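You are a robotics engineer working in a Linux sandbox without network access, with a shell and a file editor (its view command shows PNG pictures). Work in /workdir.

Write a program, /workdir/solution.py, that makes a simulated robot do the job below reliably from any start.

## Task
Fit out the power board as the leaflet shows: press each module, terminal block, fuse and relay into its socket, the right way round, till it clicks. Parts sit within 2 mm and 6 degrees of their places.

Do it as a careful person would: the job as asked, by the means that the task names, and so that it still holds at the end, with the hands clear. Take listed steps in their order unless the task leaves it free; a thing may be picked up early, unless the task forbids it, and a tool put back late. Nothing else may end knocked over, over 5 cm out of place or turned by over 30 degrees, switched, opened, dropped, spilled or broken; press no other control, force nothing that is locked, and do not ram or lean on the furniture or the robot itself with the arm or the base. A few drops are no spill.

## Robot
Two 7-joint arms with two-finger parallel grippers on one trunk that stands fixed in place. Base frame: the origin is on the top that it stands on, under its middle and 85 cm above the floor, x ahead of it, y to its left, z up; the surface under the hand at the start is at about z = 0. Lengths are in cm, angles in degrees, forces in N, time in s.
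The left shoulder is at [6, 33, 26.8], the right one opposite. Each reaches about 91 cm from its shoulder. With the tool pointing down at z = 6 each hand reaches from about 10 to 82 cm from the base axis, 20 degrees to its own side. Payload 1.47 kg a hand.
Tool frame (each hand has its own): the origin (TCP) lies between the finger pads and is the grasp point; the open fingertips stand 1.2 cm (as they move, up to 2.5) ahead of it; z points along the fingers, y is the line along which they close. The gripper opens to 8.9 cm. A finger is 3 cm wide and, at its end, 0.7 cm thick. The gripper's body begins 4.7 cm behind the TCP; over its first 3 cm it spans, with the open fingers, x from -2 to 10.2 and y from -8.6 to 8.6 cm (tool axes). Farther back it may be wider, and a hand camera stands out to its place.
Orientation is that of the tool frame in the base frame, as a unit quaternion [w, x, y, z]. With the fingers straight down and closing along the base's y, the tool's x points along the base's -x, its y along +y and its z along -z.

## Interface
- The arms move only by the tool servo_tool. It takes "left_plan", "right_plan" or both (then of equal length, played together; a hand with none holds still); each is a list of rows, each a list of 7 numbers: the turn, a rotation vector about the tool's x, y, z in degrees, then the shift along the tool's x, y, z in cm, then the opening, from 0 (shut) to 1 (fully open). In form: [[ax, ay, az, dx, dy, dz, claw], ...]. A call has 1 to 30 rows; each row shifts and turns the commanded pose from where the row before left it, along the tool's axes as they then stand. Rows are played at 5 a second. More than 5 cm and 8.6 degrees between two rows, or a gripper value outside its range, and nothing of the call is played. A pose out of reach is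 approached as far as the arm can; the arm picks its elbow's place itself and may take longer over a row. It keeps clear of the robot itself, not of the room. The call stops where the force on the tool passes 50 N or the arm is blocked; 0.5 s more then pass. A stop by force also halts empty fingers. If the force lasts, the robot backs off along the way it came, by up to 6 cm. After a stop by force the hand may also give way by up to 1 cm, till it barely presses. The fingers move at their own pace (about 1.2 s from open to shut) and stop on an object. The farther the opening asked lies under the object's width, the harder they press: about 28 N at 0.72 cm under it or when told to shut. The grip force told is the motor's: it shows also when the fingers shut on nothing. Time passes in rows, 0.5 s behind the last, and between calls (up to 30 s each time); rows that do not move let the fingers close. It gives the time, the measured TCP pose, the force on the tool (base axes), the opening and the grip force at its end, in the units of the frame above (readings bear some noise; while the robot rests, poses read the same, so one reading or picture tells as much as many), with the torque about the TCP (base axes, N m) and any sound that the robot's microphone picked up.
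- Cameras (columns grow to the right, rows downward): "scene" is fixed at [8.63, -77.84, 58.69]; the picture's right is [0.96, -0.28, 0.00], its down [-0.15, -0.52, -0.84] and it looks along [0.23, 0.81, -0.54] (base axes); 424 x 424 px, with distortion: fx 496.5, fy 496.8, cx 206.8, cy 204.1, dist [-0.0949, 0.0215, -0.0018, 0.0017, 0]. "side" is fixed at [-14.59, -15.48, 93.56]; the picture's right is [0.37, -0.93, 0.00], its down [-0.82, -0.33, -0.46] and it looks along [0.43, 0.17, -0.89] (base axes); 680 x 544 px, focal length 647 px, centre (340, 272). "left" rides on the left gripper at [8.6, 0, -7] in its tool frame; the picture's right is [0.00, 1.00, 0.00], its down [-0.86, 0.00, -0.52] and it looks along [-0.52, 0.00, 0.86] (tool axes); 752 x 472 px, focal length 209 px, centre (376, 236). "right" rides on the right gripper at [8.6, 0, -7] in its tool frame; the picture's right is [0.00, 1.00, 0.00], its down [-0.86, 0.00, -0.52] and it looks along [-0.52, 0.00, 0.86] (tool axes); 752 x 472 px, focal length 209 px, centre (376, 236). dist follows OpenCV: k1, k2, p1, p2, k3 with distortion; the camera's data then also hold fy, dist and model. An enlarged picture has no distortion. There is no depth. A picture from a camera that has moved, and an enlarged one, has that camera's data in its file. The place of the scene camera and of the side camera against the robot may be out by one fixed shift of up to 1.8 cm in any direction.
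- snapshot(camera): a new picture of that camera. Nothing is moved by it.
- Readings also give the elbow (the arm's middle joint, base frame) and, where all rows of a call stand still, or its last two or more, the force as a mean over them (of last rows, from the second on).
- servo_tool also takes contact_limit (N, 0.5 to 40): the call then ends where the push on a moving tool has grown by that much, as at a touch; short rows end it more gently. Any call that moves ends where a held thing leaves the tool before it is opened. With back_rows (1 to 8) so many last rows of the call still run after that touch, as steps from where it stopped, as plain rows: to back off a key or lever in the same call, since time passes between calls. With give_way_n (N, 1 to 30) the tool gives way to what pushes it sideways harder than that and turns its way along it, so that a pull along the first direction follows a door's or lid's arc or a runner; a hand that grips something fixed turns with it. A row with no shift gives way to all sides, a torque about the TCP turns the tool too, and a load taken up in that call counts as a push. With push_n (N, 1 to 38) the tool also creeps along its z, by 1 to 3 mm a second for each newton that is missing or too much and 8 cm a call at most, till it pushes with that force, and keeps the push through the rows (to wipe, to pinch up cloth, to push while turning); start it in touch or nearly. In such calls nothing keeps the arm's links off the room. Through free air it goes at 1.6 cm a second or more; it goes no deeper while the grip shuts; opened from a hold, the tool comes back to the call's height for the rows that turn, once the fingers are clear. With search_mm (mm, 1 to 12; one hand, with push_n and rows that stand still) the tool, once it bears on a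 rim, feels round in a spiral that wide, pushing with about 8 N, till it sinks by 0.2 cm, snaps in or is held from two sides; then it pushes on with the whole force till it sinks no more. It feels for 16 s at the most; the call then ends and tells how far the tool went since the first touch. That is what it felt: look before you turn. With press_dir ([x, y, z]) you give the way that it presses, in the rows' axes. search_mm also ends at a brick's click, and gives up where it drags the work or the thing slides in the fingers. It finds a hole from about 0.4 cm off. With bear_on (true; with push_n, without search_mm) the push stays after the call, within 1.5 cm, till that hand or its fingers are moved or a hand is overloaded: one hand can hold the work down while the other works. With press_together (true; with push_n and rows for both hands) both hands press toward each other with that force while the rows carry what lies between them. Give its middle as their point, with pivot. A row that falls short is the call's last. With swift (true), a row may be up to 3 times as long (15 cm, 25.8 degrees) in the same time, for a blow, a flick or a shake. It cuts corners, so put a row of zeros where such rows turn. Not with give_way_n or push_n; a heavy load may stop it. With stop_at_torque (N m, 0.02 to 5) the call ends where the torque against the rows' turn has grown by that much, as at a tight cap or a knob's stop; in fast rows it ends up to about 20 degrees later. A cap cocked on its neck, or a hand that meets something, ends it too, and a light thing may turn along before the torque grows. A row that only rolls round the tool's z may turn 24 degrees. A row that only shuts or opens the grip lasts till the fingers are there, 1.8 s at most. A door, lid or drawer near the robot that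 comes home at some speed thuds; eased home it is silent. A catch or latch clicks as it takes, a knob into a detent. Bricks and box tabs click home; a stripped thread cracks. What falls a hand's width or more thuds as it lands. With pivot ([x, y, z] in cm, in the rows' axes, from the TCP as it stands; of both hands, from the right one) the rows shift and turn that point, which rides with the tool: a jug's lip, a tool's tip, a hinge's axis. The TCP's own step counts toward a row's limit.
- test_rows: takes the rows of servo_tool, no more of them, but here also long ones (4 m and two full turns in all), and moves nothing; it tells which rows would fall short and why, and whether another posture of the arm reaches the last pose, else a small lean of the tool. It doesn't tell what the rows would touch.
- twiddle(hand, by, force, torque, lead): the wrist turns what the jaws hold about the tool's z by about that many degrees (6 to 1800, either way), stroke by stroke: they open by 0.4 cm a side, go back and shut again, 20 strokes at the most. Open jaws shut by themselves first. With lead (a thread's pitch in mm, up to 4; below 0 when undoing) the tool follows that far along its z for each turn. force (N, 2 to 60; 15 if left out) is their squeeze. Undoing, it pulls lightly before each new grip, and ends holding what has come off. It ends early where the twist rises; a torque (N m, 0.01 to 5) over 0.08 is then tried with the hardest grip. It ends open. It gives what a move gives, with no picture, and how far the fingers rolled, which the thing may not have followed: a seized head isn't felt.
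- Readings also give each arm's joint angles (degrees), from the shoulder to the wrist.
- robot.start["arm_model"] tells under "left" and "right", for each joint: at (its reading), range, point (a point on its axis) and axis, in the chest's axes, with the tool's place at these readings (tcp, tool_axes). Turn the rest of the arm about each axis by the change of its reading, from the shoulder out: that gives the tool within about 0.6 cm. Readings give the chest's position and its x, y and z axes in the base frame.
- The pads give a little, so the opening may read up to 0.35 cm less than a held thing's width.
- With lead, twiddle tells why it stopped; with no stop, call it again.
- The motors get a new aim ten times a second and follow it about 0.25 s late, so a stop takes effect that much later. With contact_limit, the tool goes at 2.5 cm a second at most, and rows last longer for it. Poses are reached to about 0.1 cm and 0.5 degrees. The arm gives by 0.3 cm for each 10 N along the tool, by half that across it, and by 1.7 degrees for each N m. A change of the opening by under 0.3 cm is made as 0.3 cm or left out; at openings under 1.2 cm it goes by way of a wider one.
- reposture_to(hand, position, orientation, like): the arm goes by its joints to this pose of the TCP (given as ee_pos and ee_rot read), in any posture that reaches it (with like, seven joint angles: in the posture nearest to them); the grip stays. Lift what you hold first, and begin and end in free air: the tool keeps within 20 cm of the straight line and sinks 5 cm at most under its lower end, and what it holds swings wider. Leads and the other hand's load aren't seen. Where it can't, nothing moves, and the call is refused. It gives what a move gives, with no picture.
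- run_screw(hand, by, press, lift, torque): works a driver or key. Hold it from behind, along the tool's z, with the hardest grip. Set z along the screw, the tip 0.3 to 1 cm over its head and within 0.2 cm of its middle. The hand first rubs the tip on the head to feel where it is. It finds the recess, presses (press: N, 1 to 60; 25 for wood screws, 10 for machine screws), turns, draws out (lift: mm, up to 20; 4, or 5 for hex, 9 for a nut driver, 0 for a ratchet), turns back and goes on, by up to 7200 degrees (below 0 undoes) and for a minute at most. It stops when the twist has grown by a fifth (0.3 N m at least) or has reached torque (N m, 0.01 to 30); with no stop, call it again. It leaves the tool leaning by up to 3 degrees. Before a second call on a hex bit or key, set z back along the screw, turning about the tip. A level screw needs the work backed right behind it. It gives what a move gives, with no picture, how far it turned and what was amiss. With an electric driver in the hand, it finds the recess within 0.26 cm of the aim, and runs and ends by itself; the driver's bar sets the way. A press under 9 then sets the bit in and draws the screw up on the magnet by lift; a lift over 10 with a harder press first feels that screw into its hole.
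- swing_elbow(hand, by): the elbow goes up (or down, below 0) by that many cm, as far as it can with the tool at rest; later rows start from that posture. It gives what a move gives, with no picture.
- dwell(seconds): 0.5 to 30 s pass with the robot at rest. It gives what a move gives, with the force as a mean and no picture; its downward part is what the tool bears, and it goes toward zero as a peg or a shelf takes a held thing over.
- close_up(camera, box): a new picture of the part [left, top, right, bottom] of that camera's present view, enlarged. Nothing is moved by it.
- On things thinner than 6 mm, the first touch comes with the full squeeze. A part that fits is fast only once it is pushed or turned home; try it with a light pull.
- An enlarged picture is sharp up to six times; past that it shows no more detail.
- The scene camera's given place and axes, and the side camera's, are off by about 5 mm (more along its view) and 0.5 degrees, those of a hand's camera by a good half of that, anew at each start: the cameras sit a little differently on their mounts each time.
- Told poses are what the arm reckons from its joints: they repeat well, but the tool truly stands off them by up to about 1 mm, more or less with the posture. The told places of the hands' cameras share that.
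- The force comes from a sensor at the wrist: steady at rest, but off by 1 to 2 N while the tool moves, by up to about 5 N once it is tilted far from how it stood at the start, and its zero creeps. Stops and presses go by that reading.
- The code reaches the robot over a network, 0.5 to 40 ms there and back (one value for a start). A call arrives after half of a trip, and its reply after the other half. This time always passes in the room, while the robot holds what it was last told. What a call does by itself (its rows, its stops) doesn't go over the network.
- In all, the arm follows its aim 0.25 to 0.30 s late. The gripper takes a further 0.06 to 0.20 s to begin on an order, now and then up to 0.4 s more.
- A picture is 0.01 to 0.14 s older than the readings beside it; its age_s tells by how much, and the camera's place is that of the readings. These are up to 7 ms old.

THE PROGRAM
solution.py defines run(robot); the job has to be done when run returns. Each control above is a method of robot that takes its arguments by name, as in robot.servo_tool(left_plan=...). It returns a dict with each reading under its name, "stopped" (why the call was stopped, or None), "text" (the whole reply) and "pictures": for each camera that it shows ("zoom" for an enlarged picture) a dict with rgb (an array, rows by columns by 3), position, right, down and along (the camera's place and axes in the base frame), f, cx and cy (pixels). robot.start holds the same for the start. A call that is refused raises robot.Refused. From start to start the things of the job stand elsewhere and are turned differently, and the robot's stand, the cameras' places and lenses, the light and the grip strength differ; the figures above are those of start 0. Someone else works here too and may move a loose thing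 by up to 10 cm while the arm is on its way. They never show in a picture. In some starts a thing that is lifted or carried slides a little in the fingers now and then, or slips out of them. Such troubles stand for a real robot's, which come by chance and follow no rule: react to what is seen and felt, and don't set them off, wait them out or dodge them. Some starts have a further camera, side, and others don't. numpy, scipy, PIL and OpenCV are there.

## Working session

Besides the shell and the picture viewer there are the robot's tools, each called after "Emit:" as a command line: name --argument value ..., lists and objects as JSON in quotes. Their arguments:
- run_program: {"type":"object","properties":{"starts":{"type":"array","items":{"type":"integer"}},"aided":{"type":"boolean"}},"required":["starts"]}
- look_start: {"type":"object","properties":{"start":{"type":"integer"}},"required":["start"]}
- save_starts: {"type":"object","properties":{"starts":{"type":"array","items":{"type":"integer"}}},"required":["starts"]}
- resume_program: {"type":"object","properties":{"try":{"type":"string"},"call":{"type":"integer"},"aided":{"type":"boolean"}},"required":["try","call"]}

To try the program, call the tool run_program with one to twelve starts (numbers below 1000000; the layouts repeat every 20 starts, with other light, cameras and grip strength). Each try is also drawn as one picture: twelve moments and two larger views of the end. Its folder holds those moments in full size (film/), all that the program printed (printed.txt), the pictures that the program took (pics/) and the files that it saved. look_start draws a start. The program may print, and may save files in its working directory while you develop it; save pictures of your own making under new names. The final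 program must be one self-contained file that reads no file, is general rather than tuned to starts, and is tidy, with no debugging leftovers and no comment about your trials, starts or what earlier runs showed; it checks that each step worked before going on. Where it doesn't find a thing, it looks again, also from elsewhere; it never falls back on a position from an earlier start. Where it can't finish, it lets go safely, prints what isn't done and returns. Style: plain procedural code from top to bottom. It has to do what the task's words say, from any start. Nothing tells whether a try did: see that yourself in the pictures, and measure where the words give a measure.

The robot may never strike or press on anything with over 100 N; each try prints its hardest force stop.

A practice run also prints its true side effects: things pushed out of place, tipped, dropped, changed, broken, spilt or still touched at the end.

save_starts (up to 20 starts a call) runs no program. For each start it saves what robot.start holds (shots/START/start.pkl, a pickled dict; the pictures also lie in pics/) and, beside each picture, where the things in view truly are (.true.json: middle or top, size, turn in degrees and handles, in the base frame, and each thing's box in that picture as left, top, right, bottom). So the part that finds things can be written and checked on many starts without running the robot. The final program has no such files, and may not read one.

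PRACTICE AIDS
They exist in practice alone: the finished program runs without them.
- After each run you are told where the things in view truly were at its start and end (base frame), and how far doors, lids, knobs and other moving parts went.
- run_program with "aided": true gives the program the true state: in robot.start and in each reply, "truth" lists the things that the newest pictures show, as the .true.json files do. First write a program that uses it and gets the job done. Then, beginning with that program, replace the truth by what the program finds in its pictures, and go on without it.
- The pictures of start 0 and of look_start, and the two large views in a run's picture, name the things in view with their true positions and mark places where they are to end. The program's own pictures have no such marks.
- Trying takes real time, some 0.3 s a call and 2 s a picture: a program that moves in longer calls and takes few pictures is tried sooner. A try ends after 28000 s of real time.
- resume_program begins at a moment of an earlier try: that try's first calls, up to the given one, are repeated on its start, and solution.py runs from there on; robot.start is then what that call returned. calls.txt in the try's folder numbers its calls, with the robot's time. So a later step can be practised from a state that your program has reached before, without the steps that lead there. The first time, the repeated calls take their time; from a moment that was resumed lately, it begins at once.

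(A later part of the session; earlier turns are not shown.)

```bash
cd /workdir; cat src/f_move.py src/g_board.py
```

```text
# ---------------------------------------------------------------- moving

NOMINAL_MOUNT = shift(8.6, 0, -7.03) @ turn(y=-31.165) @ turn(z=90)
REST = np.array([10, -42, -42, 129, -27, 87, 0.0])
TRAVEL_GAP = 1.5
OUT_OF_REACH = "out of reach"


class Setback(Exception):
    """A step did not work out; the part is looked for and tried again."""


def set_up(robot):
    """The record of all that is known about the robot and the bench."""
    cell = Record(robot=robot, now=robot.start, arms=[], site=None, board=None, board_lost=True, parts=parts_list(), loose=[], failed=[],
                  random=np.random.default_rng(0), bench=solids_of([block(150, 150, (-9, 15), None), block((36, 150), 150, (-9, 22), None)]))
    for name, side in (("right", -1), ("left", 1)):
        model = robot.start["arm_model"][name]
        arm = Record(name=name, side=side, shoulder=np.add(model["point"][1], robot.start["chest position"]),
                     signs=np.array([round(model["axis"][0][2]), 1] * 4)[:7], opening=WIDEST, asked=WIDEST, load=None,
                     mount=NOMINAL_MOUNT, zero=np.zeros(7), white=np.ones(3))
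        arm.aim, arm.at_rest = reckoned(cell, arm), arm_solids(arm, REST, WIDEST)
        arm.eye_bias = told_tool(robot.start["pictures"][name])[:3, 3] - arm.aim[:3, 3]
        cell.arms.append(arm)
    cell.arms[0].other, cell.arms[1].other = cell.arms[::-1]
    cell.stand, cell.berth = stand_solids(cell.arms), berth_solids(cell.arms)
    return cell


def reading(cell, arm, name):
    return np.array(cell.now[f"{arm.name}_{name}"], float)


def reckoned(cell, arm):
    """The tool's pose as the arm reckons it."""
    w, x, y, z = reading(cell, arm, "ee_rot")
    return pose(Rotation.from_quat([x, y, z, w]).as_matrix(), reading(cell, arm, "ee_pos"))


def tool(cell, arm):
    return true_tool(arm, reckoned(cell, arm), reading(cell, arm, "joint angles"), arm.zero)


def aim(cell, arm):
    """Where the tool was last sent."""
    return tool(cell, arm) @ inverse(reckoned(cell, arm)) @ arm.aim


def told_tool(picture):
    """The tool's pose that goes with the place told for a hand camera."""
    axes = Rotation.from_matrix(np.array([picture["right"], picture["down"], picture["along"]]).T).as_matrix()
    return pose(axes, picture["position"]) @ inverse(NOMINAL_MOUNT)


def note_loss(cell, arm):
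    if "left the tool" in (cell.now["stopped"] or ""):
        arm.load = None


def glide(cell, arm, goal, step=4.0, **options):
    """Takes the tool straight to goal. Returns why it stopped short, or None."""
    start, goal = arm.aim, reckoned(cell, arm) @ inverse(tool(cell, arm)) @ goal
    way, twist = goal[:3, 3] - start[:3, 3], turn_vector(start[:3, :3].T @ goal[:3, :3])
    count = int(np.clip(np.ceil(max(np.linalg.norm(way) / step, np.linalg.norm(twist) / 8)), 1, 30))
    rows = [[*twist / count, *way / count @ (start @ turn(*twist * k / count))[:3, :3], arm.asked / WIDEST] for k in range(count)]
    cell.now = cell.robot.servo_tool(**{arm.name + "_plan": np.array(rows).tolist()}, **options)
    stopped = cell.now["stopped"] or (OUT_OF_REACH if OUT_OF_REACH in cell.now["text"] else None)
    arm.aim = reckoned(cell, arm) if stopped else goal
    note_loss(cell, arm)
    if stopped and "on the row's line" in stopped:
        share = np.clip((arm.aim[:3, 3] - start[:3, 3]) @ way / (way @ way + 1e-9), 0, 1)
        arm.aim = shift(*way * share) @ start @ turn(*twist * share)
    if apart(arm.aim, reckoned(cell, arm))[0] > 0.3 and np.linalg.norm(reading(cell, arm, "wrist_force")) < 3:
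        arm.aim = reckoned(cell, arm)
    return stopped


def move(cell, arm, goal, step=4.0, **options):
    stopped = glide(cell, arm, goal, step, **options)
    if stopped:
        raise Setback(f"the {arm.name} hand did not get where it was sent: {stopped}")


def set_fingers(cell, arm, opening):
    """Opens or shuts the fingers and returns the width at which they came to rest."""
    arm.asked = float(np.clip(opening, 0, WIDEST))
    cell.now = cell.robot.servo_tool(**{arm.name + "_plan": [[0, 0, 0, 0, 0, 0, arm.asked / WIDEST]]})
    arm.opening = max(float(reading(cell, arm, "opening")), 0.0)
    return arm.opening


def settle(cell, seconds=0.5):
    cell.now = cell.robot.dwell(seconds=seconds)


def fixed_solids(cell):
    return np.concatenate([cell.bench] + [placed(cell.board @ part.seat, part.kind.solids) for part in cell.parts if part.fitted])


def surroundings(cell, arm, with_other=True):
    """The solids that a travelling arm has to stay clear of."""
    solids = [fixed_solids(cell), cell.stand, solids_of([block(150, 150, (-9, LOOSE_PARTS_HEIGHT), None)])]
    if with_other:
        solids.append(arm_solids(arm.other, reading(cell, arm.other, "joint angles"), arm.other.opening))
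        solids.append(as_solids(moved(tool(cell, arm.other), load_balls(arm.other))))
    return np.concatenate(solids)


def load_balls(arm):
    """A ball around what the hand holds, in the tool's frame."""
    if arm.load is None:
        return np.zeros((1, 4))
    return np.array([[*carry(arm.load.in_hand, arm.load.kind.middle), arm.load.kind.radius]])


def travel_balls(arm):
    return np.concatenate([hand_shape(round(arm.opening, 1)).coarse, load_balls(arm)])


def awkwardness(arm, postures):
    """Counts against an elbow that is low, folded or stretched, a wrist turned over and joints near their ends."""
    elbow_height = link_frames(arm, postures)[1][2][:, 2] - arm.shoulder[2]
    spare = np.minimum(postures - JOINT_LOW, JOINT_HIGH - postures)
    return (0.25 * np.maximum(0, 24 - elbow_height) + 0.15 * np.maximum(0, 22 - spare).sum(1)
            + 0.04 * np.maximum(0, abs(postures[:, [0, 2, 4]]) - 85).sum(1)
            + 0.2 * np.maximum(0, 60 - postures[:, 3]) + np.maximum(0, postures[:, 3] - 138) * np.where(postures[:, 5] < 20, 0.5, 0.2))


def effort(arm, postures, near):
    change = abs(postures - near) * [1, 1, 1, 1, 1, 1, 0.5]
    return awkwardness(arm, postures) + 0.012 * change.sum(1) + 0.015 * change.max(1, initial=0)


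def free_postures(arm, T, solids, near):
    """The postures for T that keep the arm clear, the best first, and what each costs when coming from near."""
    postures = postures_for(arm, T)
    if len(postures):
        clearance = arm_gaps(arm, postures, solids)
        postures, clearance = postures[clearance > TRAVEL_GAP], clearance[clearance > TRAVEL_GAP]
    if not len(postures):
        return np.zeros((0, 7)), np.zeros(0)
    cost = effort(arm, postures, near) + 0.6 * (4 - clearance)
    return postures[cost.argsort()], np.sort(cost)


def way_gap(arm, start, end, solids, ceiling=np.inf):
    """The least clearance while the joints go straight from start to end; none if the tool rises over the ceiling."""
    postures = np.linspace(start, end, int(abs(end - start).sum() / 12) + 3)
    axes, origins = link_frames(arm, postures)
    if origins[6][:, 2].max() > ceiling:
        return -1.0
    balls = travel_balls(arm)
    centres = origins[6][:, None] + balls[:, :3] @ axes[6].transpose(0, 2, 1)
    swept = np.concatenate([centres, np.broadcast_to(balls[:, 3:], centres.shape[:2] + (1,))], -1)
    return min(gaps(swept, solids).min(), arm_gaps(arm, postures, solids).min())


def find_route(cell, arm, start, end, solids):
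    """Postures that lead from start to end through free air, or None. A held part is kept low."""
    needed = min(TRAVEL_GAP, way_gap(arm, start, start, solids), way_gap(arm, end, end, solids)) - 0.3
    first, last = tool_at(arm, start)[:3, 3], tool_at(arm, end)[:3, 3]
    ceiling = max(first[2], last[2]) + (5 if arm.load else 25)
    if way_gap(arm, start, end, solids, ceiling) > needed:
        return [end]
    branches = [[start]], [[end]]
    for attempt in range(400):
        share, scatter = cell.random.uniform(0.1, 0.9), min(3 + attempt / 4, 35)
        via = np.clip(start + share * (end - start) + cell.random.normal(0, scatter, 7), JOINT_LOW + 8, JOINT_HIGH - 8)
        place = first + share * (last - first) + cell.random.normal([0, 0, 2], 2 + scatter / 4)
        on_the_line = postures_for(arm, pose(tool_at(arm, via)[:3, :3], place))
        if attempt % 4 < 3 and len(on_the_line):
            via = on_the_line[abs(on_the_line - via).sum(1).argmin()]
        if way_gap(arm, via, via, solids) < 2.5:
            continue
        links = []
        for grown in branches:
            nearest = grown[:1] + sorted(grown[1:], key=lambda branch: abs(branch[-1] - via).sum())[:2]
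            links.append(next((branch for branch in nearest if way_gap(arm, branch[-1], via, solids, ceiling + attempt / 8) > needed), None))
        if all(links):
            return links[0][1:] + [via] + links[1][::-1]
        for grown, link in zip(branches, links):
            if link:
                grown.append(link + [via])
    return None


def legs(arm, start, end):
    """Postures along the straight way of the joints, so close together that the robot has no cause to choose another."""
    postures = np.linspace(start, end, 13)
    path = link_frames(arm, postures)[1][6]
    strays = np.linalg.norm(path - np.linspace(path[0], path[-1], 13), axis=1).max() > 12
    if strays or path[:, 2].min() < path[[0, -1], 2].min() - 3 or abs(end - start).max() > 150:
        return legs(arm, start, postures[6]) + legs(arm, postures[6], end)
    return [end]


def swing(cell, arm, posture, halvings=4):
    """One leg of a journey. What the robot will not do in one go is done in halves. Returns whether the arm got there."""
    T = tool_at(arm, posture)
    x, y, z, w = Rotation.from_matrix(T[:3, :3]).as_quat().tolist()
    try:
        cell.now = cell.robot.reposture_to(hand=arm.name, position=T[:3, 3].tolist(), orientation=[w, x, y, z], like=posture.tolist())
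    except cell.robot.Refused:
        if not halvings:
            return arm.load is not None and not glide(cell, arm, tool_at(arm, posture + arm.zero))
        halfway = (reading(cell, arm, "joint angles") + posture) / 2
        return swing(cell, arm, halfway, halvings - 1) and swing(cell, arm, posture, halvings - 1)
    arm.aim = reckoned(cell, arm) if cell.now["stopped"] else T
    note_loss(cell, arm)
    if cell.now["stopped"]:
        raise Setback(f"the {arm.name} arm was stopped on its way: {cell.now['stopped']}")
    return True


def travel(cell, arm, posture, solids):
    """Takes the arm to a posture through free air. Returns whether it got there."""
    route = find_route(cell, arm, reading(cell, arm, "joint angles"), posture, solids)
    return route is not None and all(swing(cell, arm, leg) for via in route for leg in legs(arm, reading(cell, arm, "joint angles"), via))


def visit(cell, arm, poses, near=None, worst=40.0, gap=0.3):
    """Travels to the handiest of the poses that leave the hand this gap, in a posture no more awkward than worst. Returns whether it got there."""
    solids, options, tried = surroundings(cell, arm), [], []
    for T in poses:
        if gaps(moved(T, travel_balls(arm)), solids).min() > gap:
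            postures, costs = free_postures(arm, T, solids, reading(cell, arm, "joint angles") if near is None else near)
            options += [(cost, q) for cost, q, awkward in zip(costs, postures, awkwardness(arm, postures)) if awkward < worst]
    for _, posture in sorted(options, key=lambda option: option[0]):
        if len(tried) < 5 and all(abs(posture - earlier).max() > 25 for earlier in tried):
            tried.append(posture)
            if travel(cell, arm, posture - arm.zero, solids):
                return True
    return False


def parked(cell, arm):
    return abs(reading(cell, arm, "joint angles") - REST).max() < 4


def park(cell, arm):
    """Takes a hand out of the way, up and to its own side."""
    if not parked(cell, arm) and not any(travel(cell, arm, REST, surroundings(cell, arm)) for _ in range(3)):
        raise Setback(f"the {arm.name} arm finds no way to its resting place")


# ---------------------------------------------------------------- looking

def look(cell, arm, target, half):
    """A picture by the hand's camera that shows at least half cm to each side of target."""
    wide = cell.robot.start["pictures"][arm.name]
    size = np.array(wide["rgb"].shape[1::-1], float)
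    pixel, depth = project(Record(eye=tool(cell, arm) @ arm.mount, f=wide["f"], centre=size / 2), np.asarray(target, float))
    reach = size / 2 / np.clip(size[1] / 2 * depth / (wide["f"] * half), 1.0, 6.0)
    pixel = np.clip(pixel, reach, size - reach)
    picture = cell.robot.close_up(camera=arm.name, box=[*map(float, pixel - reach), *map(float, pixel + reach)])["pictures"]["zoom"]
    joints = reading(cell, arm, "joint angles")
    T = true_tool(arm, shift(*-arm.eye_bias) @ told_tool(picture), joints, arm.zero)
    return Record(image=cv2.GaussianBlur(picture["rgb"].astype(np.float32), (0, 0), 0.8) / arm.white.astype(np.float32),
                  tool=T, joints=joints, eye=T @ arm.mount, f=picture["f"], centre=np.array([picture["cx"], picture["cy"]]) - 0.5,
                  blockers=[(hand_shape(round(arm.opening, 1)).model, T)], shadowless=False)


def viewing_poses(arm, target, bearing, slant, distance):
    """Tool poses from which the camera sees target past the fingers, looking toward bearing at a slant from the vertical."""
    sight = (turn(z=bearing) @ turn(y=-slant))[:3, :3] @ [0, 0, -1]
    poses = []
    for yaw in range(0, 360, 30):
        upright = turn(z=yaw) @ DOWN
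        x, _, z = upright[:3, :3].T @ sight
        axes = (upright @ turn(y=arctan(x, z) - np.clip(arctan(x, z), -26, 6)))[:3, :3]
        poses.append(pose(axes, target - distance * sight - axes @ arm.mount[:3, 3]))
    return poses


# ---------------------------------------------------------------- finding the board, and how each camera sits on its hand

def chroma(image):
    """Colour without brightness."""
    level = image.mean(-1, keepdims=True)
    return (image - level) / (level + 6)


def top_view(view, height, corner, size, scale):
    """The picture laid onto a level plane (rows along x, columns along y), and where it shows that plane."""
    xs, ys = np.meshgrid(*(corner[k] + np.arange(int(size[k] * scale)) / scale for k in (0, 1)), indexing="ij")
    points = np.stack([xs, ys, np.full(xs.shape, height)], -1)
    coarse = points[::4, ::4]
    unseen = hidden(view, coarse.reshape(-1, 3)).reshape(coarse.shape[:2]).astype(np.uint8)
    unseen = cv2.resize(cv2.dilate(unseen, np.ones((3, 3))), xs.shape[::-1], interpolation=cv2.INTER_NEAREST)
    return sample(view.image, project(view, points)[0]), unseen == 0


def board_in(cell, view):
    """The board's pose in a picture from above and how well the picture confirms it."""
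    corner, scale, reach = np.array([-5.0, -60.0]), 3, 42
    image, seen = top_view(view, -TABLE, corner, (75, 120), scale)
    green = np.where(seen, np.clip(chroma(image) @ [-0.5, 1, -0.5], 0, 0.2) - 0.1, 0).astype(np.float32)
    grid = np.stack([*np.meshgrid(*[np.arange(-reach, reach + 1) / scale] * 2, indexing="ij"), np.full((2 * reach + 1,) * 2, 5.0)], -1)
    box = first_hit(BOARD, grid.reshape(-1, 3), np.broadcast_to([0, 0, -1.0], (grid.size // 3, 3)))[0].reshape(grid.shape[:2])
    rim = (box < 0) & (cv2.dilate((box >= 0).astype(np.uint8), np.ones((11, 11))) > 0)
    pattern = ((box == 0).astype(np.float32) - rim - 0.5 * (box > 0)).astype(np.float32)
    yaws = np.arange(0, 360, 5.0)
    match = np.array([cv2.filter2D(green, -1, cv2.warpAffine(pattern, cv2.getRotationMatrix2D((reach, reach), yaw, 1), pattern.shape),
                                   borderType=cv2.BORDER_CONSTANT) for yaw in yaws])
    fits = []
    for _ in range(3):
        k, row, column = np.unravel_index(match.argmax(), match.shape)
        match[:, max(row - 30, 0):row + 30, max(column - 30, 0):column + 30] = -np.inf
        guess = shift(*corner + np.array([row, column]) / scale, -TABLE) @ turn(z=yaws[k])
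        for T in (guess, guess @ turn(z=180)):
            covered = Record(**{**vars(view), "blockers": view.blockers + fitted_covers(cell, T)})
            fits.append(fit_pose(BOARD, T, [covered], (1, 1, 0.6, 0.3, 0.3, 4), (0.8, 0.5, 0.3, 0.2, 0.1)))
    return max(fits, key=lambda fit: fit[1])


def set_white(arm, view):
    """Takes the camera's colour cast from the bright part of a picture of the bench."""
    colours = view.image[::4, ::4].reshape(-1, 3)
    level = colours.mean(1)
    bright = (level > np.percentile(level, 45)) & (colours.max(1) < 245)
    cast = np.median(colours[bright] / level[bright, None], axis=0)
    arm.white = arm.white * cast
    view.image /= cast


def fitted_covers(cell, board):
    return [(part.kind.model, board @ part.seat) for part in cell.parts if part.fitted]


def place_board(cell, board, site):
    """Notes where the board is. The site is where it stood at first, and with it all else on the bench."""
    cell.board, cell.site, cell.bench, cell.board_lost = board, site, bench_solids(site, board), False


def find_board(cell):
    """Looks for the board from above, at the start or after it has been moved."""
    arm = cell.arms[0]
    park(cell, arm.other)
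    for x, y in ((28, -6), (28, 8), (26, -20), (34, 0), (20, -8)):
        if visit(cell, arm, [shift(x, y, 28) @ DOWN]):
            settle(cell)
            view = look(cell, arm, (x, y, 0), 24)
            set_white(arm, view)
            board, support = board_in(cell, view)
            if support > 0.42 and cell.site is None:
                return place_board(cell, board, board)
            if support > 0.42:
                view = look(cell, arm, board[:3, 3], 11)
                level = shift(*board[:2, 3], cell.site[2, 3]) @ turn(z=arctan(board[1, 0], board[0, 0]))
                view.blockers += fitted_covers(cell, level)
                return place_board(cell, fit_pose(BOARD, level, [view], (0.5, 0.5, 0, 0, 0, 2), (0.5, 0.3, 0.2, 0.1, 0.05))[0], cell.site)
    raise Setback("the power board is not to be seen")


def board_about(view, guess):
    """The board's pose in a picture by a camera that may sit a good way off its told place, and the support for it."""
    fits = []
    for x, y in sorted(itertools.product((0, 1.1, -1.1, 2.2, -2.2), repeat=2), key=np.linalg.norm):
        fits.append(fit_pose(BOARD, shift(x, y) @ guess, [view], (1, 1, 1, 2, 2, 2), (0.8, 0.6, 0.5, 0.4, 0.3, 0.2, 0.12, 0.06, 0.03)))
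        if fits[-1][1] > 0.55:
            break
    return max(fits, key=lambda fit: fit[1])


def board_sightings(cell, arm):
    """Views of the board from several sides and in unlike postures, each with the board's pose as it shows there."""
    park(cell, arm.other)
    middle, sightings = cell.board[:3, 3], []
    for yaw, sideways, forward, elbow in ((0, 0, 0, 0), (0, 0, 32, 0), (0, 28, -18, -40), (90, 0, 30, 40), (90, 0, -25, 0),
                                          (180, 0, -28, 40), (180, 25, 10, -60)):
        near = reading(cell, arm, "joint angles") + elbow * np.array([1, 0, -1, 0, 0, 0, 0])
        for share, aside in ((1, 0), (1, 35), (0.6, 0), (0.6, 35)):
            axes = turn(z=arm.side * (yaw + aside)) @ DOWN @ turn(x=arm.side * sideways * share) @ turn(y=forward * share)
            if visit(cell, arm, [shift(*middle) @ axes @ shift(*-arm.mount[:3, 3] - [-4, 0, back]) for back in (22, 25)], near, 8, 1.0):
                settle(cell)
                if not sightings:
                    set_white(arm, look(cell, arm, middle, 20))
                view = look(cell, arm, middle, 8)
                board, support = board_about(view, cell.board)
                sightings += [(view, board)] if support > 0.42 else []
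                break
    if len(sightings) < 3:
        raise Setback(f"the {arm.name} camera does not get a clear look at the board")
    return sightings


def calibrate(cell):
    """Learns where the board is, how each camera sits on its hand and how far each joint is off its reading."""
    sightings = [board_sightings(cell, arm) for arm in cell.arms]
    level = shift(*cell.board[:3, 3]) @ turn(z=arctan(cell.board[1, 0], cell.board[0, 0]))
    corners = np.array(list(itertools.product((-5, 5), (-7, 7), (0,))))

    def unpack(x):
        board = shift(*x[:3]) @ level @ turn(z=x[3])
        return board, [(NOMINAL_MOUNT @ shift(*y[:3]) @ turn(*y[3:6]), y[6:]) for y in x[4:].reshape(2, 13)]

    def misses(x):
        board, settings = unpack(x)
        found = [x / ([2, 2, 2, 4] + ([0.4] * 6 + [0.15] * 7) * 2)]
        for arm, (mount, zero), seen in zip(cell.arms, settings, sightings):
            for view, shown in seen:
                lens = Record(eye=true_tool(arm, view.tool, view.joints, zero) @ mount, f=view.f, centre=view.centre)
                pixels, depth = project(lens, carry(board, corners))
                found.append(((pixels - project(view, carry(shown, corners))[0]) * depth[:, None] / view.f / 0.025).ravel())
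        return np.concatenate(found)

    board, settings = unpack(least_squares(misses, np.zeros(30), loss="soft_l1", f_scale=2.0).x)
    place_board(cell, board, board)
    for arm, (mount, zero) in zip(cell.arms, settings):
        arm.mount, arm.zero = mount, zero
```

```bash
cd /workdir; cat src/h_search.py src/i_find.py
```

```text
# ---------------------------------------------------------------- working out a part's pose from pictures

MAP_SCALE, MAP_HALF, BINS = 24, 4.5, 12
MAP_SIZE = int(2 * MAP_HALF * MAP_SCALE)
SQUARE_TURNS = Rotation.create_group("O").as_matrix()
SIGHTS = np.array([[np.cos(2.39996 * k) * np.sqrt(1 - z * z), np.sin(2.39996 * k) * np.sqrt(1 - z * z), z]
                   for k, z in enumerate(np.linspace(-0.997, 0.997, 300))])


def describe(name, blocks, paint, handles, cut, top, overlap=0.0):
    """All that is known beforehand about one kind of part.

    handles are the boxes by which it can be gripped, each with the axis that the fingers close along. When it passes from
    hand to hand, the second hand gets what is above the height cut. top is the height at which it is pressed from above.
    overlap is how far the fingertips can reach down beside its socket. A score of sure in one picture leaves little doubt.
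    """
    model = build_model(blocks)
    low, high = model.low.min(0), model.high.max(0)
    corners = np.array([[(b.low, b.high)[side][axis] for axis, side in enumerate(sides)]
                        for b in blocks for sides in itertools.product((0, 1), repeat=3)])
    hull, middle, body = ConvexHull(corners), (low + high) / 2, (model.low[0] + model.high[0]) / 2
    normals, offsets = hull.equations[:, :3], hull.equations[:, 3]
    radius = np.linalg.norm(corners - middle, axis=1).max()
    feet = body - normals * (normals @ body + offsets)[:, None]
    return Record(name=name, blocks=blocks, model=model, solids=solids_of(blocks), paint=paint, middle=middle, body=body, pins=-low[2],
                  corners=corners[hull.vertices], radius=radius, sure=max(3.0, 1.05 * radius ** 2), templates=None,
                  rests_on=normals[(feet @ normals.T + offsets).max(1) < 1e-3], handles=handles, cut=cut, top=top, overlap=overlap,
                  either_way="fuse" in name)


def paint_evidence(image):
    """For each pixel and paint, from -1 to 1, how much the pixel's colour speaks for that paint rather than for the bench."""
    tint, level = chroma(image), image.mean(-1)
    strength = np.linalg.norm(tint, axis=-1)
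    shade = np.log((level + 6) / (np.percentile(level, 70) + 6))
    plain = np.clip(1.6 - strength / 0.2, -1, 0)
    layers = []
    for name, colour in PAINTS.items():
        wanted = chroma(np.array(colour, float))
        if name in ("black", "hole"):
            layers.append(np.clip(-0.5 - 0.8 * shade, -0.5, 0.5) + plain)
        elif name == "white":
            layers.append(np.clip(0.6 + shade, -1, 0.4) + plain)
        elif np.linalg.norm(wanted) < 0.1:
            layers.append(plain)
        else:
            along = tint @ unit(wanted)
            astray = np.sqrt(np.maximum(strength ** 2 - along ** 2, 0))
            layers.append(np.clip((along - 1.3 * astray) / np.linalg.norm(wanted) * 5 - (2.5 if name == "yellow" else 1.6), -1, 1))
    return np.array(layers, np.float32)


def edge_evidence(image):
    """For each pixel and direction, from 0 to 1, how clearly an edge runs that way."""
    logged = np.log(image + 8)
    dx, dy = (cv2.Sobel(logged, cv2.CV_32F, k, 1 - k, scale=1 / 8) for k in (1, 0))
    angles = np.arange(BINS, dtype=np.float32) * np.pi / BINS
    slopes = np.array([abs(dy * np.cos(a) - dx * np.sin(a)).max(-1) for a in angles])
    steepest = slopes.max(0) + 1e-6
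    return steepest ** 2 / (steepest ** 2 + max(0.03, 3 * np.median(steepest)) ** 2) * (slopes / steepest) ** 10


def evidence_about(view, target):
    """A view turned to face target, with its evidence for edges and paints in three degrees of sharpness."""
    origin = view.eye[:3, 3]
    distance, ahead = np.linalg.norm(target - origin), unit(target - origin)
    right = unit(np.cross(view.eye[:3, 1], ahead))
    lens = Record(eye=pose(np.array([right, np.cross(ahead, right), ahead]).T, origin), f=MAP_SCALE * distance,
                  centre=np.full(2, MAP_SIZE / 2), view=view)
    steps = np.arange(2 * MAP_SIZE) / 2 - 0.25
    points = origin + distance * rays(lens, np.stack(np.meshgrid(steps, steps), -1))
    lens.image = cv2.resize(sample(view.image, project(view, points)[0]), (MAP_SIZE, MAP_SIZE), interpolation=cv2.INTER_AREA)
    edges, paints = edge_evidence(lens.image), paint_evidence(lens.image)
    lens.maps = []
    for slack in (5, 2, 0.8):
        disc = cv2.getStructuringElement(cv2.MORPH_ELLIPSE, (2 * int(slack) + 1,) * 2)
        spread = np.array([cv2.GaussianBlur(cv2.dilate(layer, disc), (0, 0), 0.7 * slack) for layer in edges])
        blurred = np.array([cv2.GaussianBlur(layer, (0, 0), 0.6 * slack) for layer in paints])
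        maps = np.concatenate([spread - 0.25 - 0.5 * spread.mean(0), blurred])
        maps[:, [0, -1]] = maps[:, :, [0, -1]] = -0.3
        lens.maps.append(maps.astype(np.float32))
    return lens


def allow_for_cover(lens, height):
    """Where something known would hide a part that lies at this height, a lack of evidence does not count in the rough search."""
    origin, steps = lens.eye[:3, 3], np.arange(2, MAP_SIZE, 4)
    sight = rays(lens, np.stack(np.meshgrid(steps, steps), -1)).reshape(-1, 3)
    covered = hidden(lens.view, origin + sight * (height - origin[2]) / sight[:, 2:]).reshape(len(steps), -1).repeat(4, 0).repeat(4, 1)
    lens.maps[:2] = [np.where(covered, np.maximum(maps, 0), maps) for maps in lens.maps[:2]]
    return lens


def template(kind, eye, count=None):
    """Points on a part as seen from eye: place, way along the edge (none inside a face), paint and weight."""
    point, along, _, inner, _ = silhouette(kind.model, eye)
    ahead = unit(kind.middle - eye)
    length = 0.12 * np.linalg.norm(np.cross(along, ahead), axis=1) * np.where(inner == PAINT_INDEX["gold"], 0.3, 1)
    right = unit(np.cross(ahead, [0.3, 0.5, 0.8]))
    steps = np.linspace(-kind.radius, kind.radius, 26 if count else 60)
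    sight = kind.middle - eye + (steps[:, None, None] * right + steps[:, None] * np.cross(ahead, right)).reshape(-1, 3)
    box, reach = first_hit(kind.model, eye, sight)
    met = box >= 0
    area = np.full(met.sum(), (steps[1] - steps[0]) ** 2 * 1.4)
    rows = [np.c_[point, along, inner, length], np.c_[eye + sight[met] * reach[met, None], 0 * sight[met], kind.model.paint[box[met]], area]]
    if count:
        for k, some in enumerate(rows):
            total = some[:, 7].cumsum()
            rows[k] = some[np.searchsorted(total, (np.arange(count) + 0.5) / count * total[-1])]
            rows[k][:, 7] = total[-1] / count
    return np.concatenate(rows).astype(np.float32)


def match(lens, sharpness, rows, turns, origins):
    """What each template row adds to the score, for many poses at once."""
    axes = (turns.transpose(0, 2, 1) @ lens.eye[:3, :3]).astype(np.float32)
    q = rows[..., :3] @ axes + ((origins - lens.eye[:3, 3]) @ lens.eye[:3, :3]).astype(np.float32)[:, None]
    way = rows[..., 3:6] @ axes
    column, row = (np.clip(np.float32(lens.f) * q[..., k] / q[..., 2] + (MAP_SIZE / 2 + 0.5), 0, MAP_SIZE - 1).astype(np.int32) for k in (0, 1))
    direction = (np.arctan2(way[..., 1], way[..., 0]) * (BINS / np.pi) + (BINS + 0.5)).astype(np.int32) % BINS
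    layer = np.where(rows[..., 3:6].any(-1), direction, BINS + rows[..., 6].astype(np.int32))
    return lens.maps[sharpness].ravel()[(layer * MAP_SIZE + row) * MAP_SIZE + column] * rows[..., 7]


def rough_scores(kind, lenses, sharpness, turns, middles):
    if kind.templates is None:
        kind.templates = np.array([template(kind, kind.middle + 22 * sight, 40) for sight in SIGHTS])
    scores = np.zeros(len(turns))
    for first in range(0, len(turns), 1000):
        some = slice(first, first + 1000)
        for lens in lenses:
            sight = np.einsum("nj,njk->nk", lens.eye[:3, 3] - middles[some], turns[some])
            rows = kind.templates[(sight @ SIGHTS.T).argmax(1)]
            scores[some] += match(lens, sharpness, rows, turns[some], middles[some] - turns[some] @ kind.middle).sum(1)
    return scores


def shown_rows(kind, lens, T):
    rows = template(kind, carry(inverse(T), lens.eye[:3, 3]))
    return rows[~hidden(lens.view, carry(T, rows[:, :3]))]


def exact_score(kind, lens, T):
    """How well a view bears out a pose: in all, by the edges alone, and the length of those edges."""
    rows = shown_rows(kind, lens, T)
    gains, edges = match(lens, 2, rows[None], T[None, :3, :3], T[None, :3, 3])[0], rows[:, 3:6].any(1)
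    return gains.sum(), gains[edges].sum(), rows[edges, 7].sum()


def on_board(cell, points, margin=0.3):
    return (abs(carry(inverse(cell.board), points)[..., :2]) < np.add((5.9, 9.2), margin)).all(-1)


def ground(cell, points):
    """The height of whatever a loose part would lie on at these points."""
    above = carry(inverse(cell.site), points * [1, 1, 0] + [0, 0, 20])
    height = 20 - first_hit(GROUND, above, np.broadcast_to([0, 0, -1.0], above.shape))[1]
    return np.where(on_board(cell, points, 0), cell.board[2, 3], height)


def climb(cell, kind, lenses, turns, middles):
    """Improves many guesses side by side, dropping the poorer ones as the evidence gets sharper."""
    for sharpness, keep, angle, step in ((0, 400, 10, 0.2), (0, 250, 8, 0.15), (0, 150, 6, 0.12), (1, 100, 5, 0.09), (1, 60, 4, 0.07),
                                         (1, 40, 3, 0.05), (1, 40, 2, 0.03)):
        best = np.argsort(-rough_scores(kind, lenses, sharpness, turns, middles))[:keep]
        shake = cell.random.normal(size=(len(best), 16, 6)) * (np.arange(16) > 0)[:, None] * cell.random.uniform(0.3, 1.3, (len(best), 16, 1))
        turns = Rotation.from_rotvec(shake[..., :3].reshape(-1, 3) * angle, degrees=True).as_matrix() @ turns[best].repeat(16, 0)
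        middles = middles[best].repeat(16, 0) + shake[..., 3:].reshape(-1, 3) * step
        scores = rough_scores(kind, lenses, sharpness, turns, middles).reshape(-1, 16)
        best = (scores.argmax(1) + 16 * np.arange(len(scores)))[np.argsort(-scores.max(1))]
        turns, middles = turns[best], middles[best]
    return [pose(rot, middle - rot @ kind.middle) for rot, middle in zip(turns, middles)]


def alike(kind, A, B):
    distance, angle = apart(A @ shift(*kind.middle), B @ shift(*kind.middle))
    return distance < 0.4 and (angle < 20 or kind.either_way and apart(A @ turn(z=180), B)[1] < 20)


def aligned(kind, view, T):
    """The view shifted by the little that its arm's reading is off, so that it shows the part at T."""
    seen, _ = fit_pose(kind.model, T, [view], (0.03, 0.03, 0.03, 0, 0, 0), (0.12, 0.08, 0.05, 0.03))
    return Record(**{**vars(view), "eye": shift(*T[:3, 3] - seen[:3, 3]) @ view.eye})


def pose_in(cell, kind, views, target, radius):
    """The likeliest pose of a part that lies within radius of target, how well it fits, and its lead over other poses."""
    lenses = [allow_for_cover(evidence_about(view, target), target[2]) for view in views]
    count = int(8000 + 8000 * radius ** 2)
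    lying = np.concatenate([[np.eye(3)] * 12, SQUARE_TURNS])[cell.random.integers(36, size=count)]
    lying[::4] = Rotation.random(len(lying[::4]), random_state=cell.random).as_matrix()
    turns = about_z(cell.random.uniform(0, 360, count)) @ lying
    middles = target + cell.random.uniform(-radius, radius, (count, 3))
    middles[:, 2] = ground(cell, middles) - (turns[:, 2] @ (kind.corners - kind.middle).T).min(1)
    return best_of(cell, kind, views, lenses, distinct(kind, climb(cell, kind, lenses, turns, middles), 3))


def best_of(cell, kind, views, lenses, guesses):
    """Weighs the guesses, and the first one's look-alikes, against each other."""
    twins = [guesses[0] @ shift(*kind.body) @ pose(rot) @ shift(*-kind.body) for rot in SQUARE_TURNS]
    rivals = np.array(twins + guesses)
    rivals = distinct(kind, climb(cell, kind, lenses, rivals[:, :3, :3], rivals[:, :3, :3] @ kind.middle + rivals[:, :3, 3]), 5)
    depth = 0.2 if len(views) > 1 else 0.03
    fits = []
    for T in rivals:
        if len(views) > 1 and not fits:
            views = [aligned(kind, view, T) for view in views]
            lenses = [evidence_about(view, carry(T, kind.middle)) for view in views]
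        T = fit_pose(kind.model, T, views, (0.2, 0.2, depth, 6, 6, 6))[0]
        fits.append((*np.sum([exact_score(kind, lens, T) for lens in lenses], axis=0), T))
    score, by_edges, length, best = max(fits, key=lambda fit: fit[0])
    second = max([other for other, _, _, T in fits if not alike(kind, T, best)], default=0)
    return Record(kind=kind, pose=best, score=score, lead=score - second, merit=min(by_edges, score) / max(length, 4 * len(views)))


def track(cell, kind, views, T, spreads, axes=np.eye(3)):
    """Finds a part again close to T, and tells how well the last view shows it there.

    Each of spreads is a way in which the part may have moved, the likeliest first: how far along the axes and how much
    about them. It counts as having stayed, or as having moved in the likelier way, unless another pose is clearly better.
    """
    frame, spreads, best = pose(axes, carry(T, kind.middle)), np.array(spreads, float), None
    lenses = [evidence_about(view, frame[:3, 3]) for view in views]
    terms = [(kind.model, view, lambda x: nudged(T, x, frame)) for view in views]
    for spread in [0 * spreads[0], *spreads]:
        x = np.zeros(6)
        for sharpness, narrowing in ((0, 1.3), (0, 0.7), (1, 0.5), (1, 0.25), (2, 0.12), (2, 0.06)) * int(spread.any()):
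            tries = x + cell.random.normal(size=(500, 6)) * spread * narrowing * (np.arange(500) > 0)[:, None]
            turns = Rotation.from_rotvec(tries[:, 3:] @ axes.T, degrees=True).as_matrix() @ T[:3, :3]
            origins = frame[:3, 3] + tries[:, :3] @ axes.T - turns @ kind.middle
            scores = -0.06 * ((tries / (spread + 1e-9)) ** 2).sum(1)
            for lens in lenses:
                rows = shown_rows(kind, lens, nudged(T, x, frame))
                scores += match(lens, sharpness, rows[None, rows[:, 3:6].any(1)], turns, origins).sum(1)
            x = tries[scores.argmax()]
        found = nudged(T, fit_edges(terms, x, np.minimum(spreads.max(0), [0.03] * 3 + [1] * 3), (0.06, 0.04, 0.03, 0.015))[0], frame)
        _, by_edges, length = np.array([exact_score(kind, lens, found) for lens in lenses]).T
        if best is None or by_edges.sum() > best[0] + 0.12 + 0.09 * abs(best[0]):
            best = by_edges.sum(), found, by_edges[-1] / max(length[-1], 2)
    return best[1:]


def distinct(kind, poses, count):
    kept = []
    for T in poses:
        if len(kept) < count and not any(alike(kind, T, other) for other in kept):
            kept.append(T)
    return kept


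GROUND = build_model([block(150, 150, (-9, TABLE), "bench", edges=False), block(9.1, 25, (-9, MAT_TOP), "bench", edges=False),
                      block(about(-4.8, 0.3), about(17.8, 6.3), (-9, FOAM_TOP - 0.65), "bench")], 3)
COVER = build_model([block(9.0, 24.9, (-9, MAT_TOP - 0.15), "bench"), block(about(-4.8, 0.75), about(17.8, 6.25), (-9, FOAM_TOP - 0.05), "bench")], 9)
CONTROLLER = describe("controller module", controller_blocks(), "blue",
                      [(1, block(1.9, 0.905, (0, 0.41), None)), (0, block((-2.07, 2.15), 0.9, (0.25, 0.45), None))], -0.1, 0.525, 0.18)
DRIVER = describe("driver module", driver_blocks(), "purple",
                  [(0, block(0.455, 0.45, (0.5, 1.4), None)), (1, block(0.455, 0.45, (0.5, 1.4), None)),
                   (0, block(1.185, 0.785, (0.25, 0.41), None)), (1, block(1.0, 0.785, (0.2, 0.41), None))], 0.82, 1.4)
TERMINALS = {poles: describe(f"{size} terminal block", terminal_blocks(poles), "green",
                             [(axis, terminal_blocks(poles)[0]) for axis in (0, 1)], 0.6, 1.21) for poles, size in ((4, "large"), (2, "small"))}
FUSES = {colour: describe(f"{colour} blade fuse", fuse_blocks(colour), colour,
                          [(0, block(0.25, 0.93, (0, 1.235), None)), (1, block(0.22, 0.93, (0, 1.235), None))], 0.78, 1.235) for colour in FUSE_SEATS}
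RELAY = describe("plug-in relay", relay_blocks(), "black", [(axis, relay_blocks()[0]) for axis in (0, 1)], 1.3, 2.49)
KINDS = [CONTROLLER, DRIVER, *TERMINALS.values(), *FUSES.values(), RELAY]


def parts_list():
    """What goes where, in the leaflet's order."""
    places = [(CONTROLLER, CONTROLLER_SEAT), (DRIVER, DRIVER_SEAT)] + [(TERMINALS[poles], TERMINAL_SEATS[poles]) for poles in TERMINALS]
    places += [(FUSES[colour], seat) for colour, seat in FUSE_SEATS.items()] + [(RELAY, seat) for seat in RELAY_SEATS]
    return [Record(kind=kind, seat=shift(*seat), fitted=False, shifted=False) for kind, seat in places]


# ---------------------------------------------------------------- finding the parts

LOOK_ALIKES = {"black": ("hole",), "yellow": ("gold",)}


def patches(cell, view, paint):
    """Places where a picture from above shows a patch of this paint that is no part of the board or the bench."""
    image = cv2.resize(view.image, None, fx=1 / 3, fy=1 / 3, interpolation=cv2.INTER_AREA)
    origin = view.eye[:3, 3]
    sight = rays(view, 3 * np.stack(np.meshgrid(*map(np.arange, image.shape[1::-1])), -1) + 1)
    scale = view.f / 3 / origin[2]
    known = np.full(image.shape[:2], -1)
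    for model, T in [(BOARD, cell.board)] + [(part.kind.model, cell.board @ part.seat) for part in cell.parts if part.fitted]:
        box = first_hit(model, carry(inverse(T), origin), sight.reshape(-1, 3) @ T[:3, :3])[0].reshape(known.shape)
        known = np.where(box >= 0, model.paint[box], known)
    own = np.isin(known, [PAINT_INDEX[name] for name in (paint, *LOOK_ALIKES.get(paint, ()))])
    level = np.log(image.mean(-1) + 6)
    ring = [np.array([[1, 0, 3.2 * scale * np.cos(a)], [0, 1, 3.2 * scale * np.sin(a)]]) for a in np.arange(12) * np.pi / 6]
    around = np.sort([cv2.warpAffine(cv2.blur(level, (5, 5)), way, level.shape[::-1], borderMode=cv2.BORDER_REPLICATE) for way in ring], axis=0)
    if paint == "black":
        evidence = np.clip(around[4] - level - 0.2, 0, 2) ** 2 * (np.linalg.norm(chroma(image), axis=-1) < 0.3)
    else:
        evidence = np.clip(paint_evidence(image)[PAINT_INDEX[paint]] + 0.3, 0, 1)
    if paint == "green":
        evidence[(cv2.dilate((known >= 0).astype(np.uint8), np.ones((7, 7))) > 0) & (level < around[6] + 0.25)] = 0
    evidence[cv2.dilate(own.astype(np.uint8), np.ones((5, 5))) > 0] = 0
    smooth = cv2.GaussianBlur(evidence.astype(np.float32), (0, 0), (1.0 if paint == "black" else 0.6) * scale)
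    rows, columns = np.nonzero((smooth == cv2.dilate(smooth, np.ones((int(2.5 * scale) | 1,) * 2))) & (smooth > 0.07))
    found = []
    for row, column in sorted(zip(rows, columns), key=lambda place: -smooth[place]):
        way = sight[row, column] / sight[row, column, 2]
        place = origin + way * (1.5 - origin[2])
        place = origin + way * (ground(cell, place[None])[0] + (2.0 if paint == "black" else 0.7) - origin[2])
        line = np.c_[origin + way * (np.arange(3.5, 20)[:, None] - origin[2]), np.zeros(17)]
        if place[0] > -4 and gaps(line, np.concatenate([cell.bench, cell.stand])).min() > 0 and not hidden(view, place[None] + [0, 0, 0.5])[0]:
            found.append(place)
    return found[:5]


def middle_of(thing):
    return carry(thing.pose, thing.kind.middle)


def bench_view(cell, arm, target, half):
    view = look(cell, arm, target, half)
    view.blockers.append((COVER, cell.site))
    return view


def wanted(cell, kind):
    return sum(part.kind is kind and not part.fitted for part in cell.parts)


def rank(cell, thing):
    """The board is full of things that look like parts, so what seems to lie on it comes last."""
    return thing.score * (0.4 if on_board(cell, middle_of(thing)) else 1)


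def scan(cell, y, yaw, kind_on_board=None):
    """Looks down on the strip of the bench about y and notes the loose parts there."""
    arm = cell.arms[int(y > 0)]
    park(cell, arm.other)
    upright = turn(z=arm.side * yaw) @ DOWN @ turn(y=8)
    if not visit(cell, arm, [shift(x, y, 35) @ upright @ shift(*-arm.mount[:3, 3]) for x in (13 + yaw / 20, 16, 19, 23)], worst=8):
        return
    settle(cell)
    found = [thing for thing in cell.loose if abs(middle_of(thing)[1] - y) > 12]
    for x in (10, cell.board[0, 3] + 2):
        view = bench_view(cell, arm, (x, y, 0), 11.5 if yaw % 180 == 0 else 15)
        for kind in KINDS:
            for place in patches(cell, view, kind.paint) if wanted(cell, kind) else ():
                if kind is kind_on_board or not on_board(cell, place):
                    found.append(pose_in(cell, kind, [view], place, 1.6 if kind is RELAY else 0.9))
    cell.loose = []
    for thing in sorted(found, key=lambda thing: -rank(cell, thing)):
        room = [np.linalg.norm((middle_of(thing) - middle_of(other))[:2]) - 0.7 * max(thing.kind.radius, other.kind.radius) for other in cell.loose]
        if thing.score > thing.kind.sure / 4 and min(room, default=1) > 0:
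            cell.loose.append(thing)


def next_viewpoint(cell, target, sights, slant):
    """Takes a camera to where it sees target from a new side. Returns its arm, or None."""
    options = []
    for arm, bearing in itertools.product(cell.arms, range(0, 360, 30)):
        sight = (turn(z=bearing) @ turn(y=-slant))[:3, :3] @ [0, 0, -1]
        line = np.c_[target - sight * np.arange(4.0, 20)[:, None], np.zeros(16)]
        novelty = min([np.degrees(np.arccos(min(sight @ other, 1))) for other in sights], default=60)
        if novelty > 25 and gaps(line, np.concatenate([cell.bench, cell.stand])).min() > 1:
            poses = viewing_poses(arm, target, bearing, slant, 20)
            costs = [effort(arm, postures_for(arm, T), reading(cell, arm, "joint angles")).min(initial=99) for T in poses]
            options.append((min(costs) - 0.08 * min(novelty, 55) + 2 * (not parked(cell, arm.other)), arm, poses))
    for _, arm, poses in sorted(options, key=lambda option: option[0])[:8]:
        park(cell, arm.other)
        if visit(cell, arm, poses, worst=8, gap=TRAVEL_GAP):
            settle(cell)
            return arm
    return None


def at_rest(cell, kind, T):
    """The pose with the small errors taken out that would have the part tilt on level ground, or float over it."""
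    faces = kind.rests_on @ T[:3, :3].T
    tilt = np.degrees(np.cross(faces[faces[:, 2].argmin()], [0, 0, -1]))
    middle = shift(*carry(T, kind.middle))
    for guess in ([middle @ turn(*tilt) @ inverse(middle) @ T] if faces[:, 2].min() < -0.997 else []) + [T]:
        corners = carry(guess, kind.corners)
        afloat = corners[:, 2] - ground(cell, corners)
        if abs(afloat.min()) < 0.2 and (guess is T or (afloat < afloat.min() + 0.02).sum() > 2):
            return shift(z=-afloat.min()) @ guess
    return T


def inspect(cell, thing):
    """Looks at a loose part from several sides till it is plain what it is and how it lies. Returns that, or None."""
    cell.loose = [other for other in cell.loose if other is not thing]
    target, views, best = middle_of(thing), [], None
    for slant in (35, 35, 50, 55, 50):
        arm = next_viewpoint(cell, target, [unit(target - view.eye[:3, 3]) for view in views], slant)
        if arm is None:
            continue
        views.append(bench_view(cell, arm, target, thing.kind.radius + 1.8))
        if len(views) > 1:
            best = max((pose_in(cell, kind, views, target, 0.9) for kind in KINDS if kind.paint == thing.kind.paint and wanted(cell, kind)),
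                       key=lambda found: found.score)
            if best.merit < 0.1 or best.lead > 2:
                break
    if best is None or best.merit < 0.2:
        return None
    best.pose, best.score = at_rest(cell, best.kind, best.pose), best.score / len(views)
    cell.loose.append(best)
    return best


def find(cell, part, afresh):
    """Finds a loose part of the right kind, looking first where it was last seen. Returns it with its pose, or None."""
    kind, middle = part.kind, cell.board[1, 3]
    strips = sorted(middle + np.array([-30, -11, 11, 30]), key=lambda strip: abs(strip - part.last_seen))
    plan = [(part.last_seen, 0, kind if abs(part.last_seen - middle) < 10 else None)]
    plan += [(strip, 0, None) for strip in strips if abs(strip - part.last_seen) > 4] + [(middle, 0, kind)]
    plan += [(middle + offset, 90, kind) for offset in (0, -20, 20, -40, 40, -58)]
    tried = []
    for strip in plan if afresh else [None] + plan:
        if strip:
            scan(cell, *strip)
        for thing in sorted([thing for thing in cell.loose if thing.kind.paint == kind.paint],
                            key=lambda thing: (thing.kind is not kind, -rank(cell, thing)))[:3]:
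            doubtful = thing.kind is not kind or thing.score < kind.sure
            if not (doubtful and strip in [None] + plan[:4]) and all(np.linalg.norm(middle_of(thing) - place) > 1.5 for place in tried):
                tried += [middle_of(thing)] if strip else []
                found = inspect(cell, thing)
                if found and found.kind is kind:
                    part.last_seen = middle_of(found)[1]
                    return found
    return None
```

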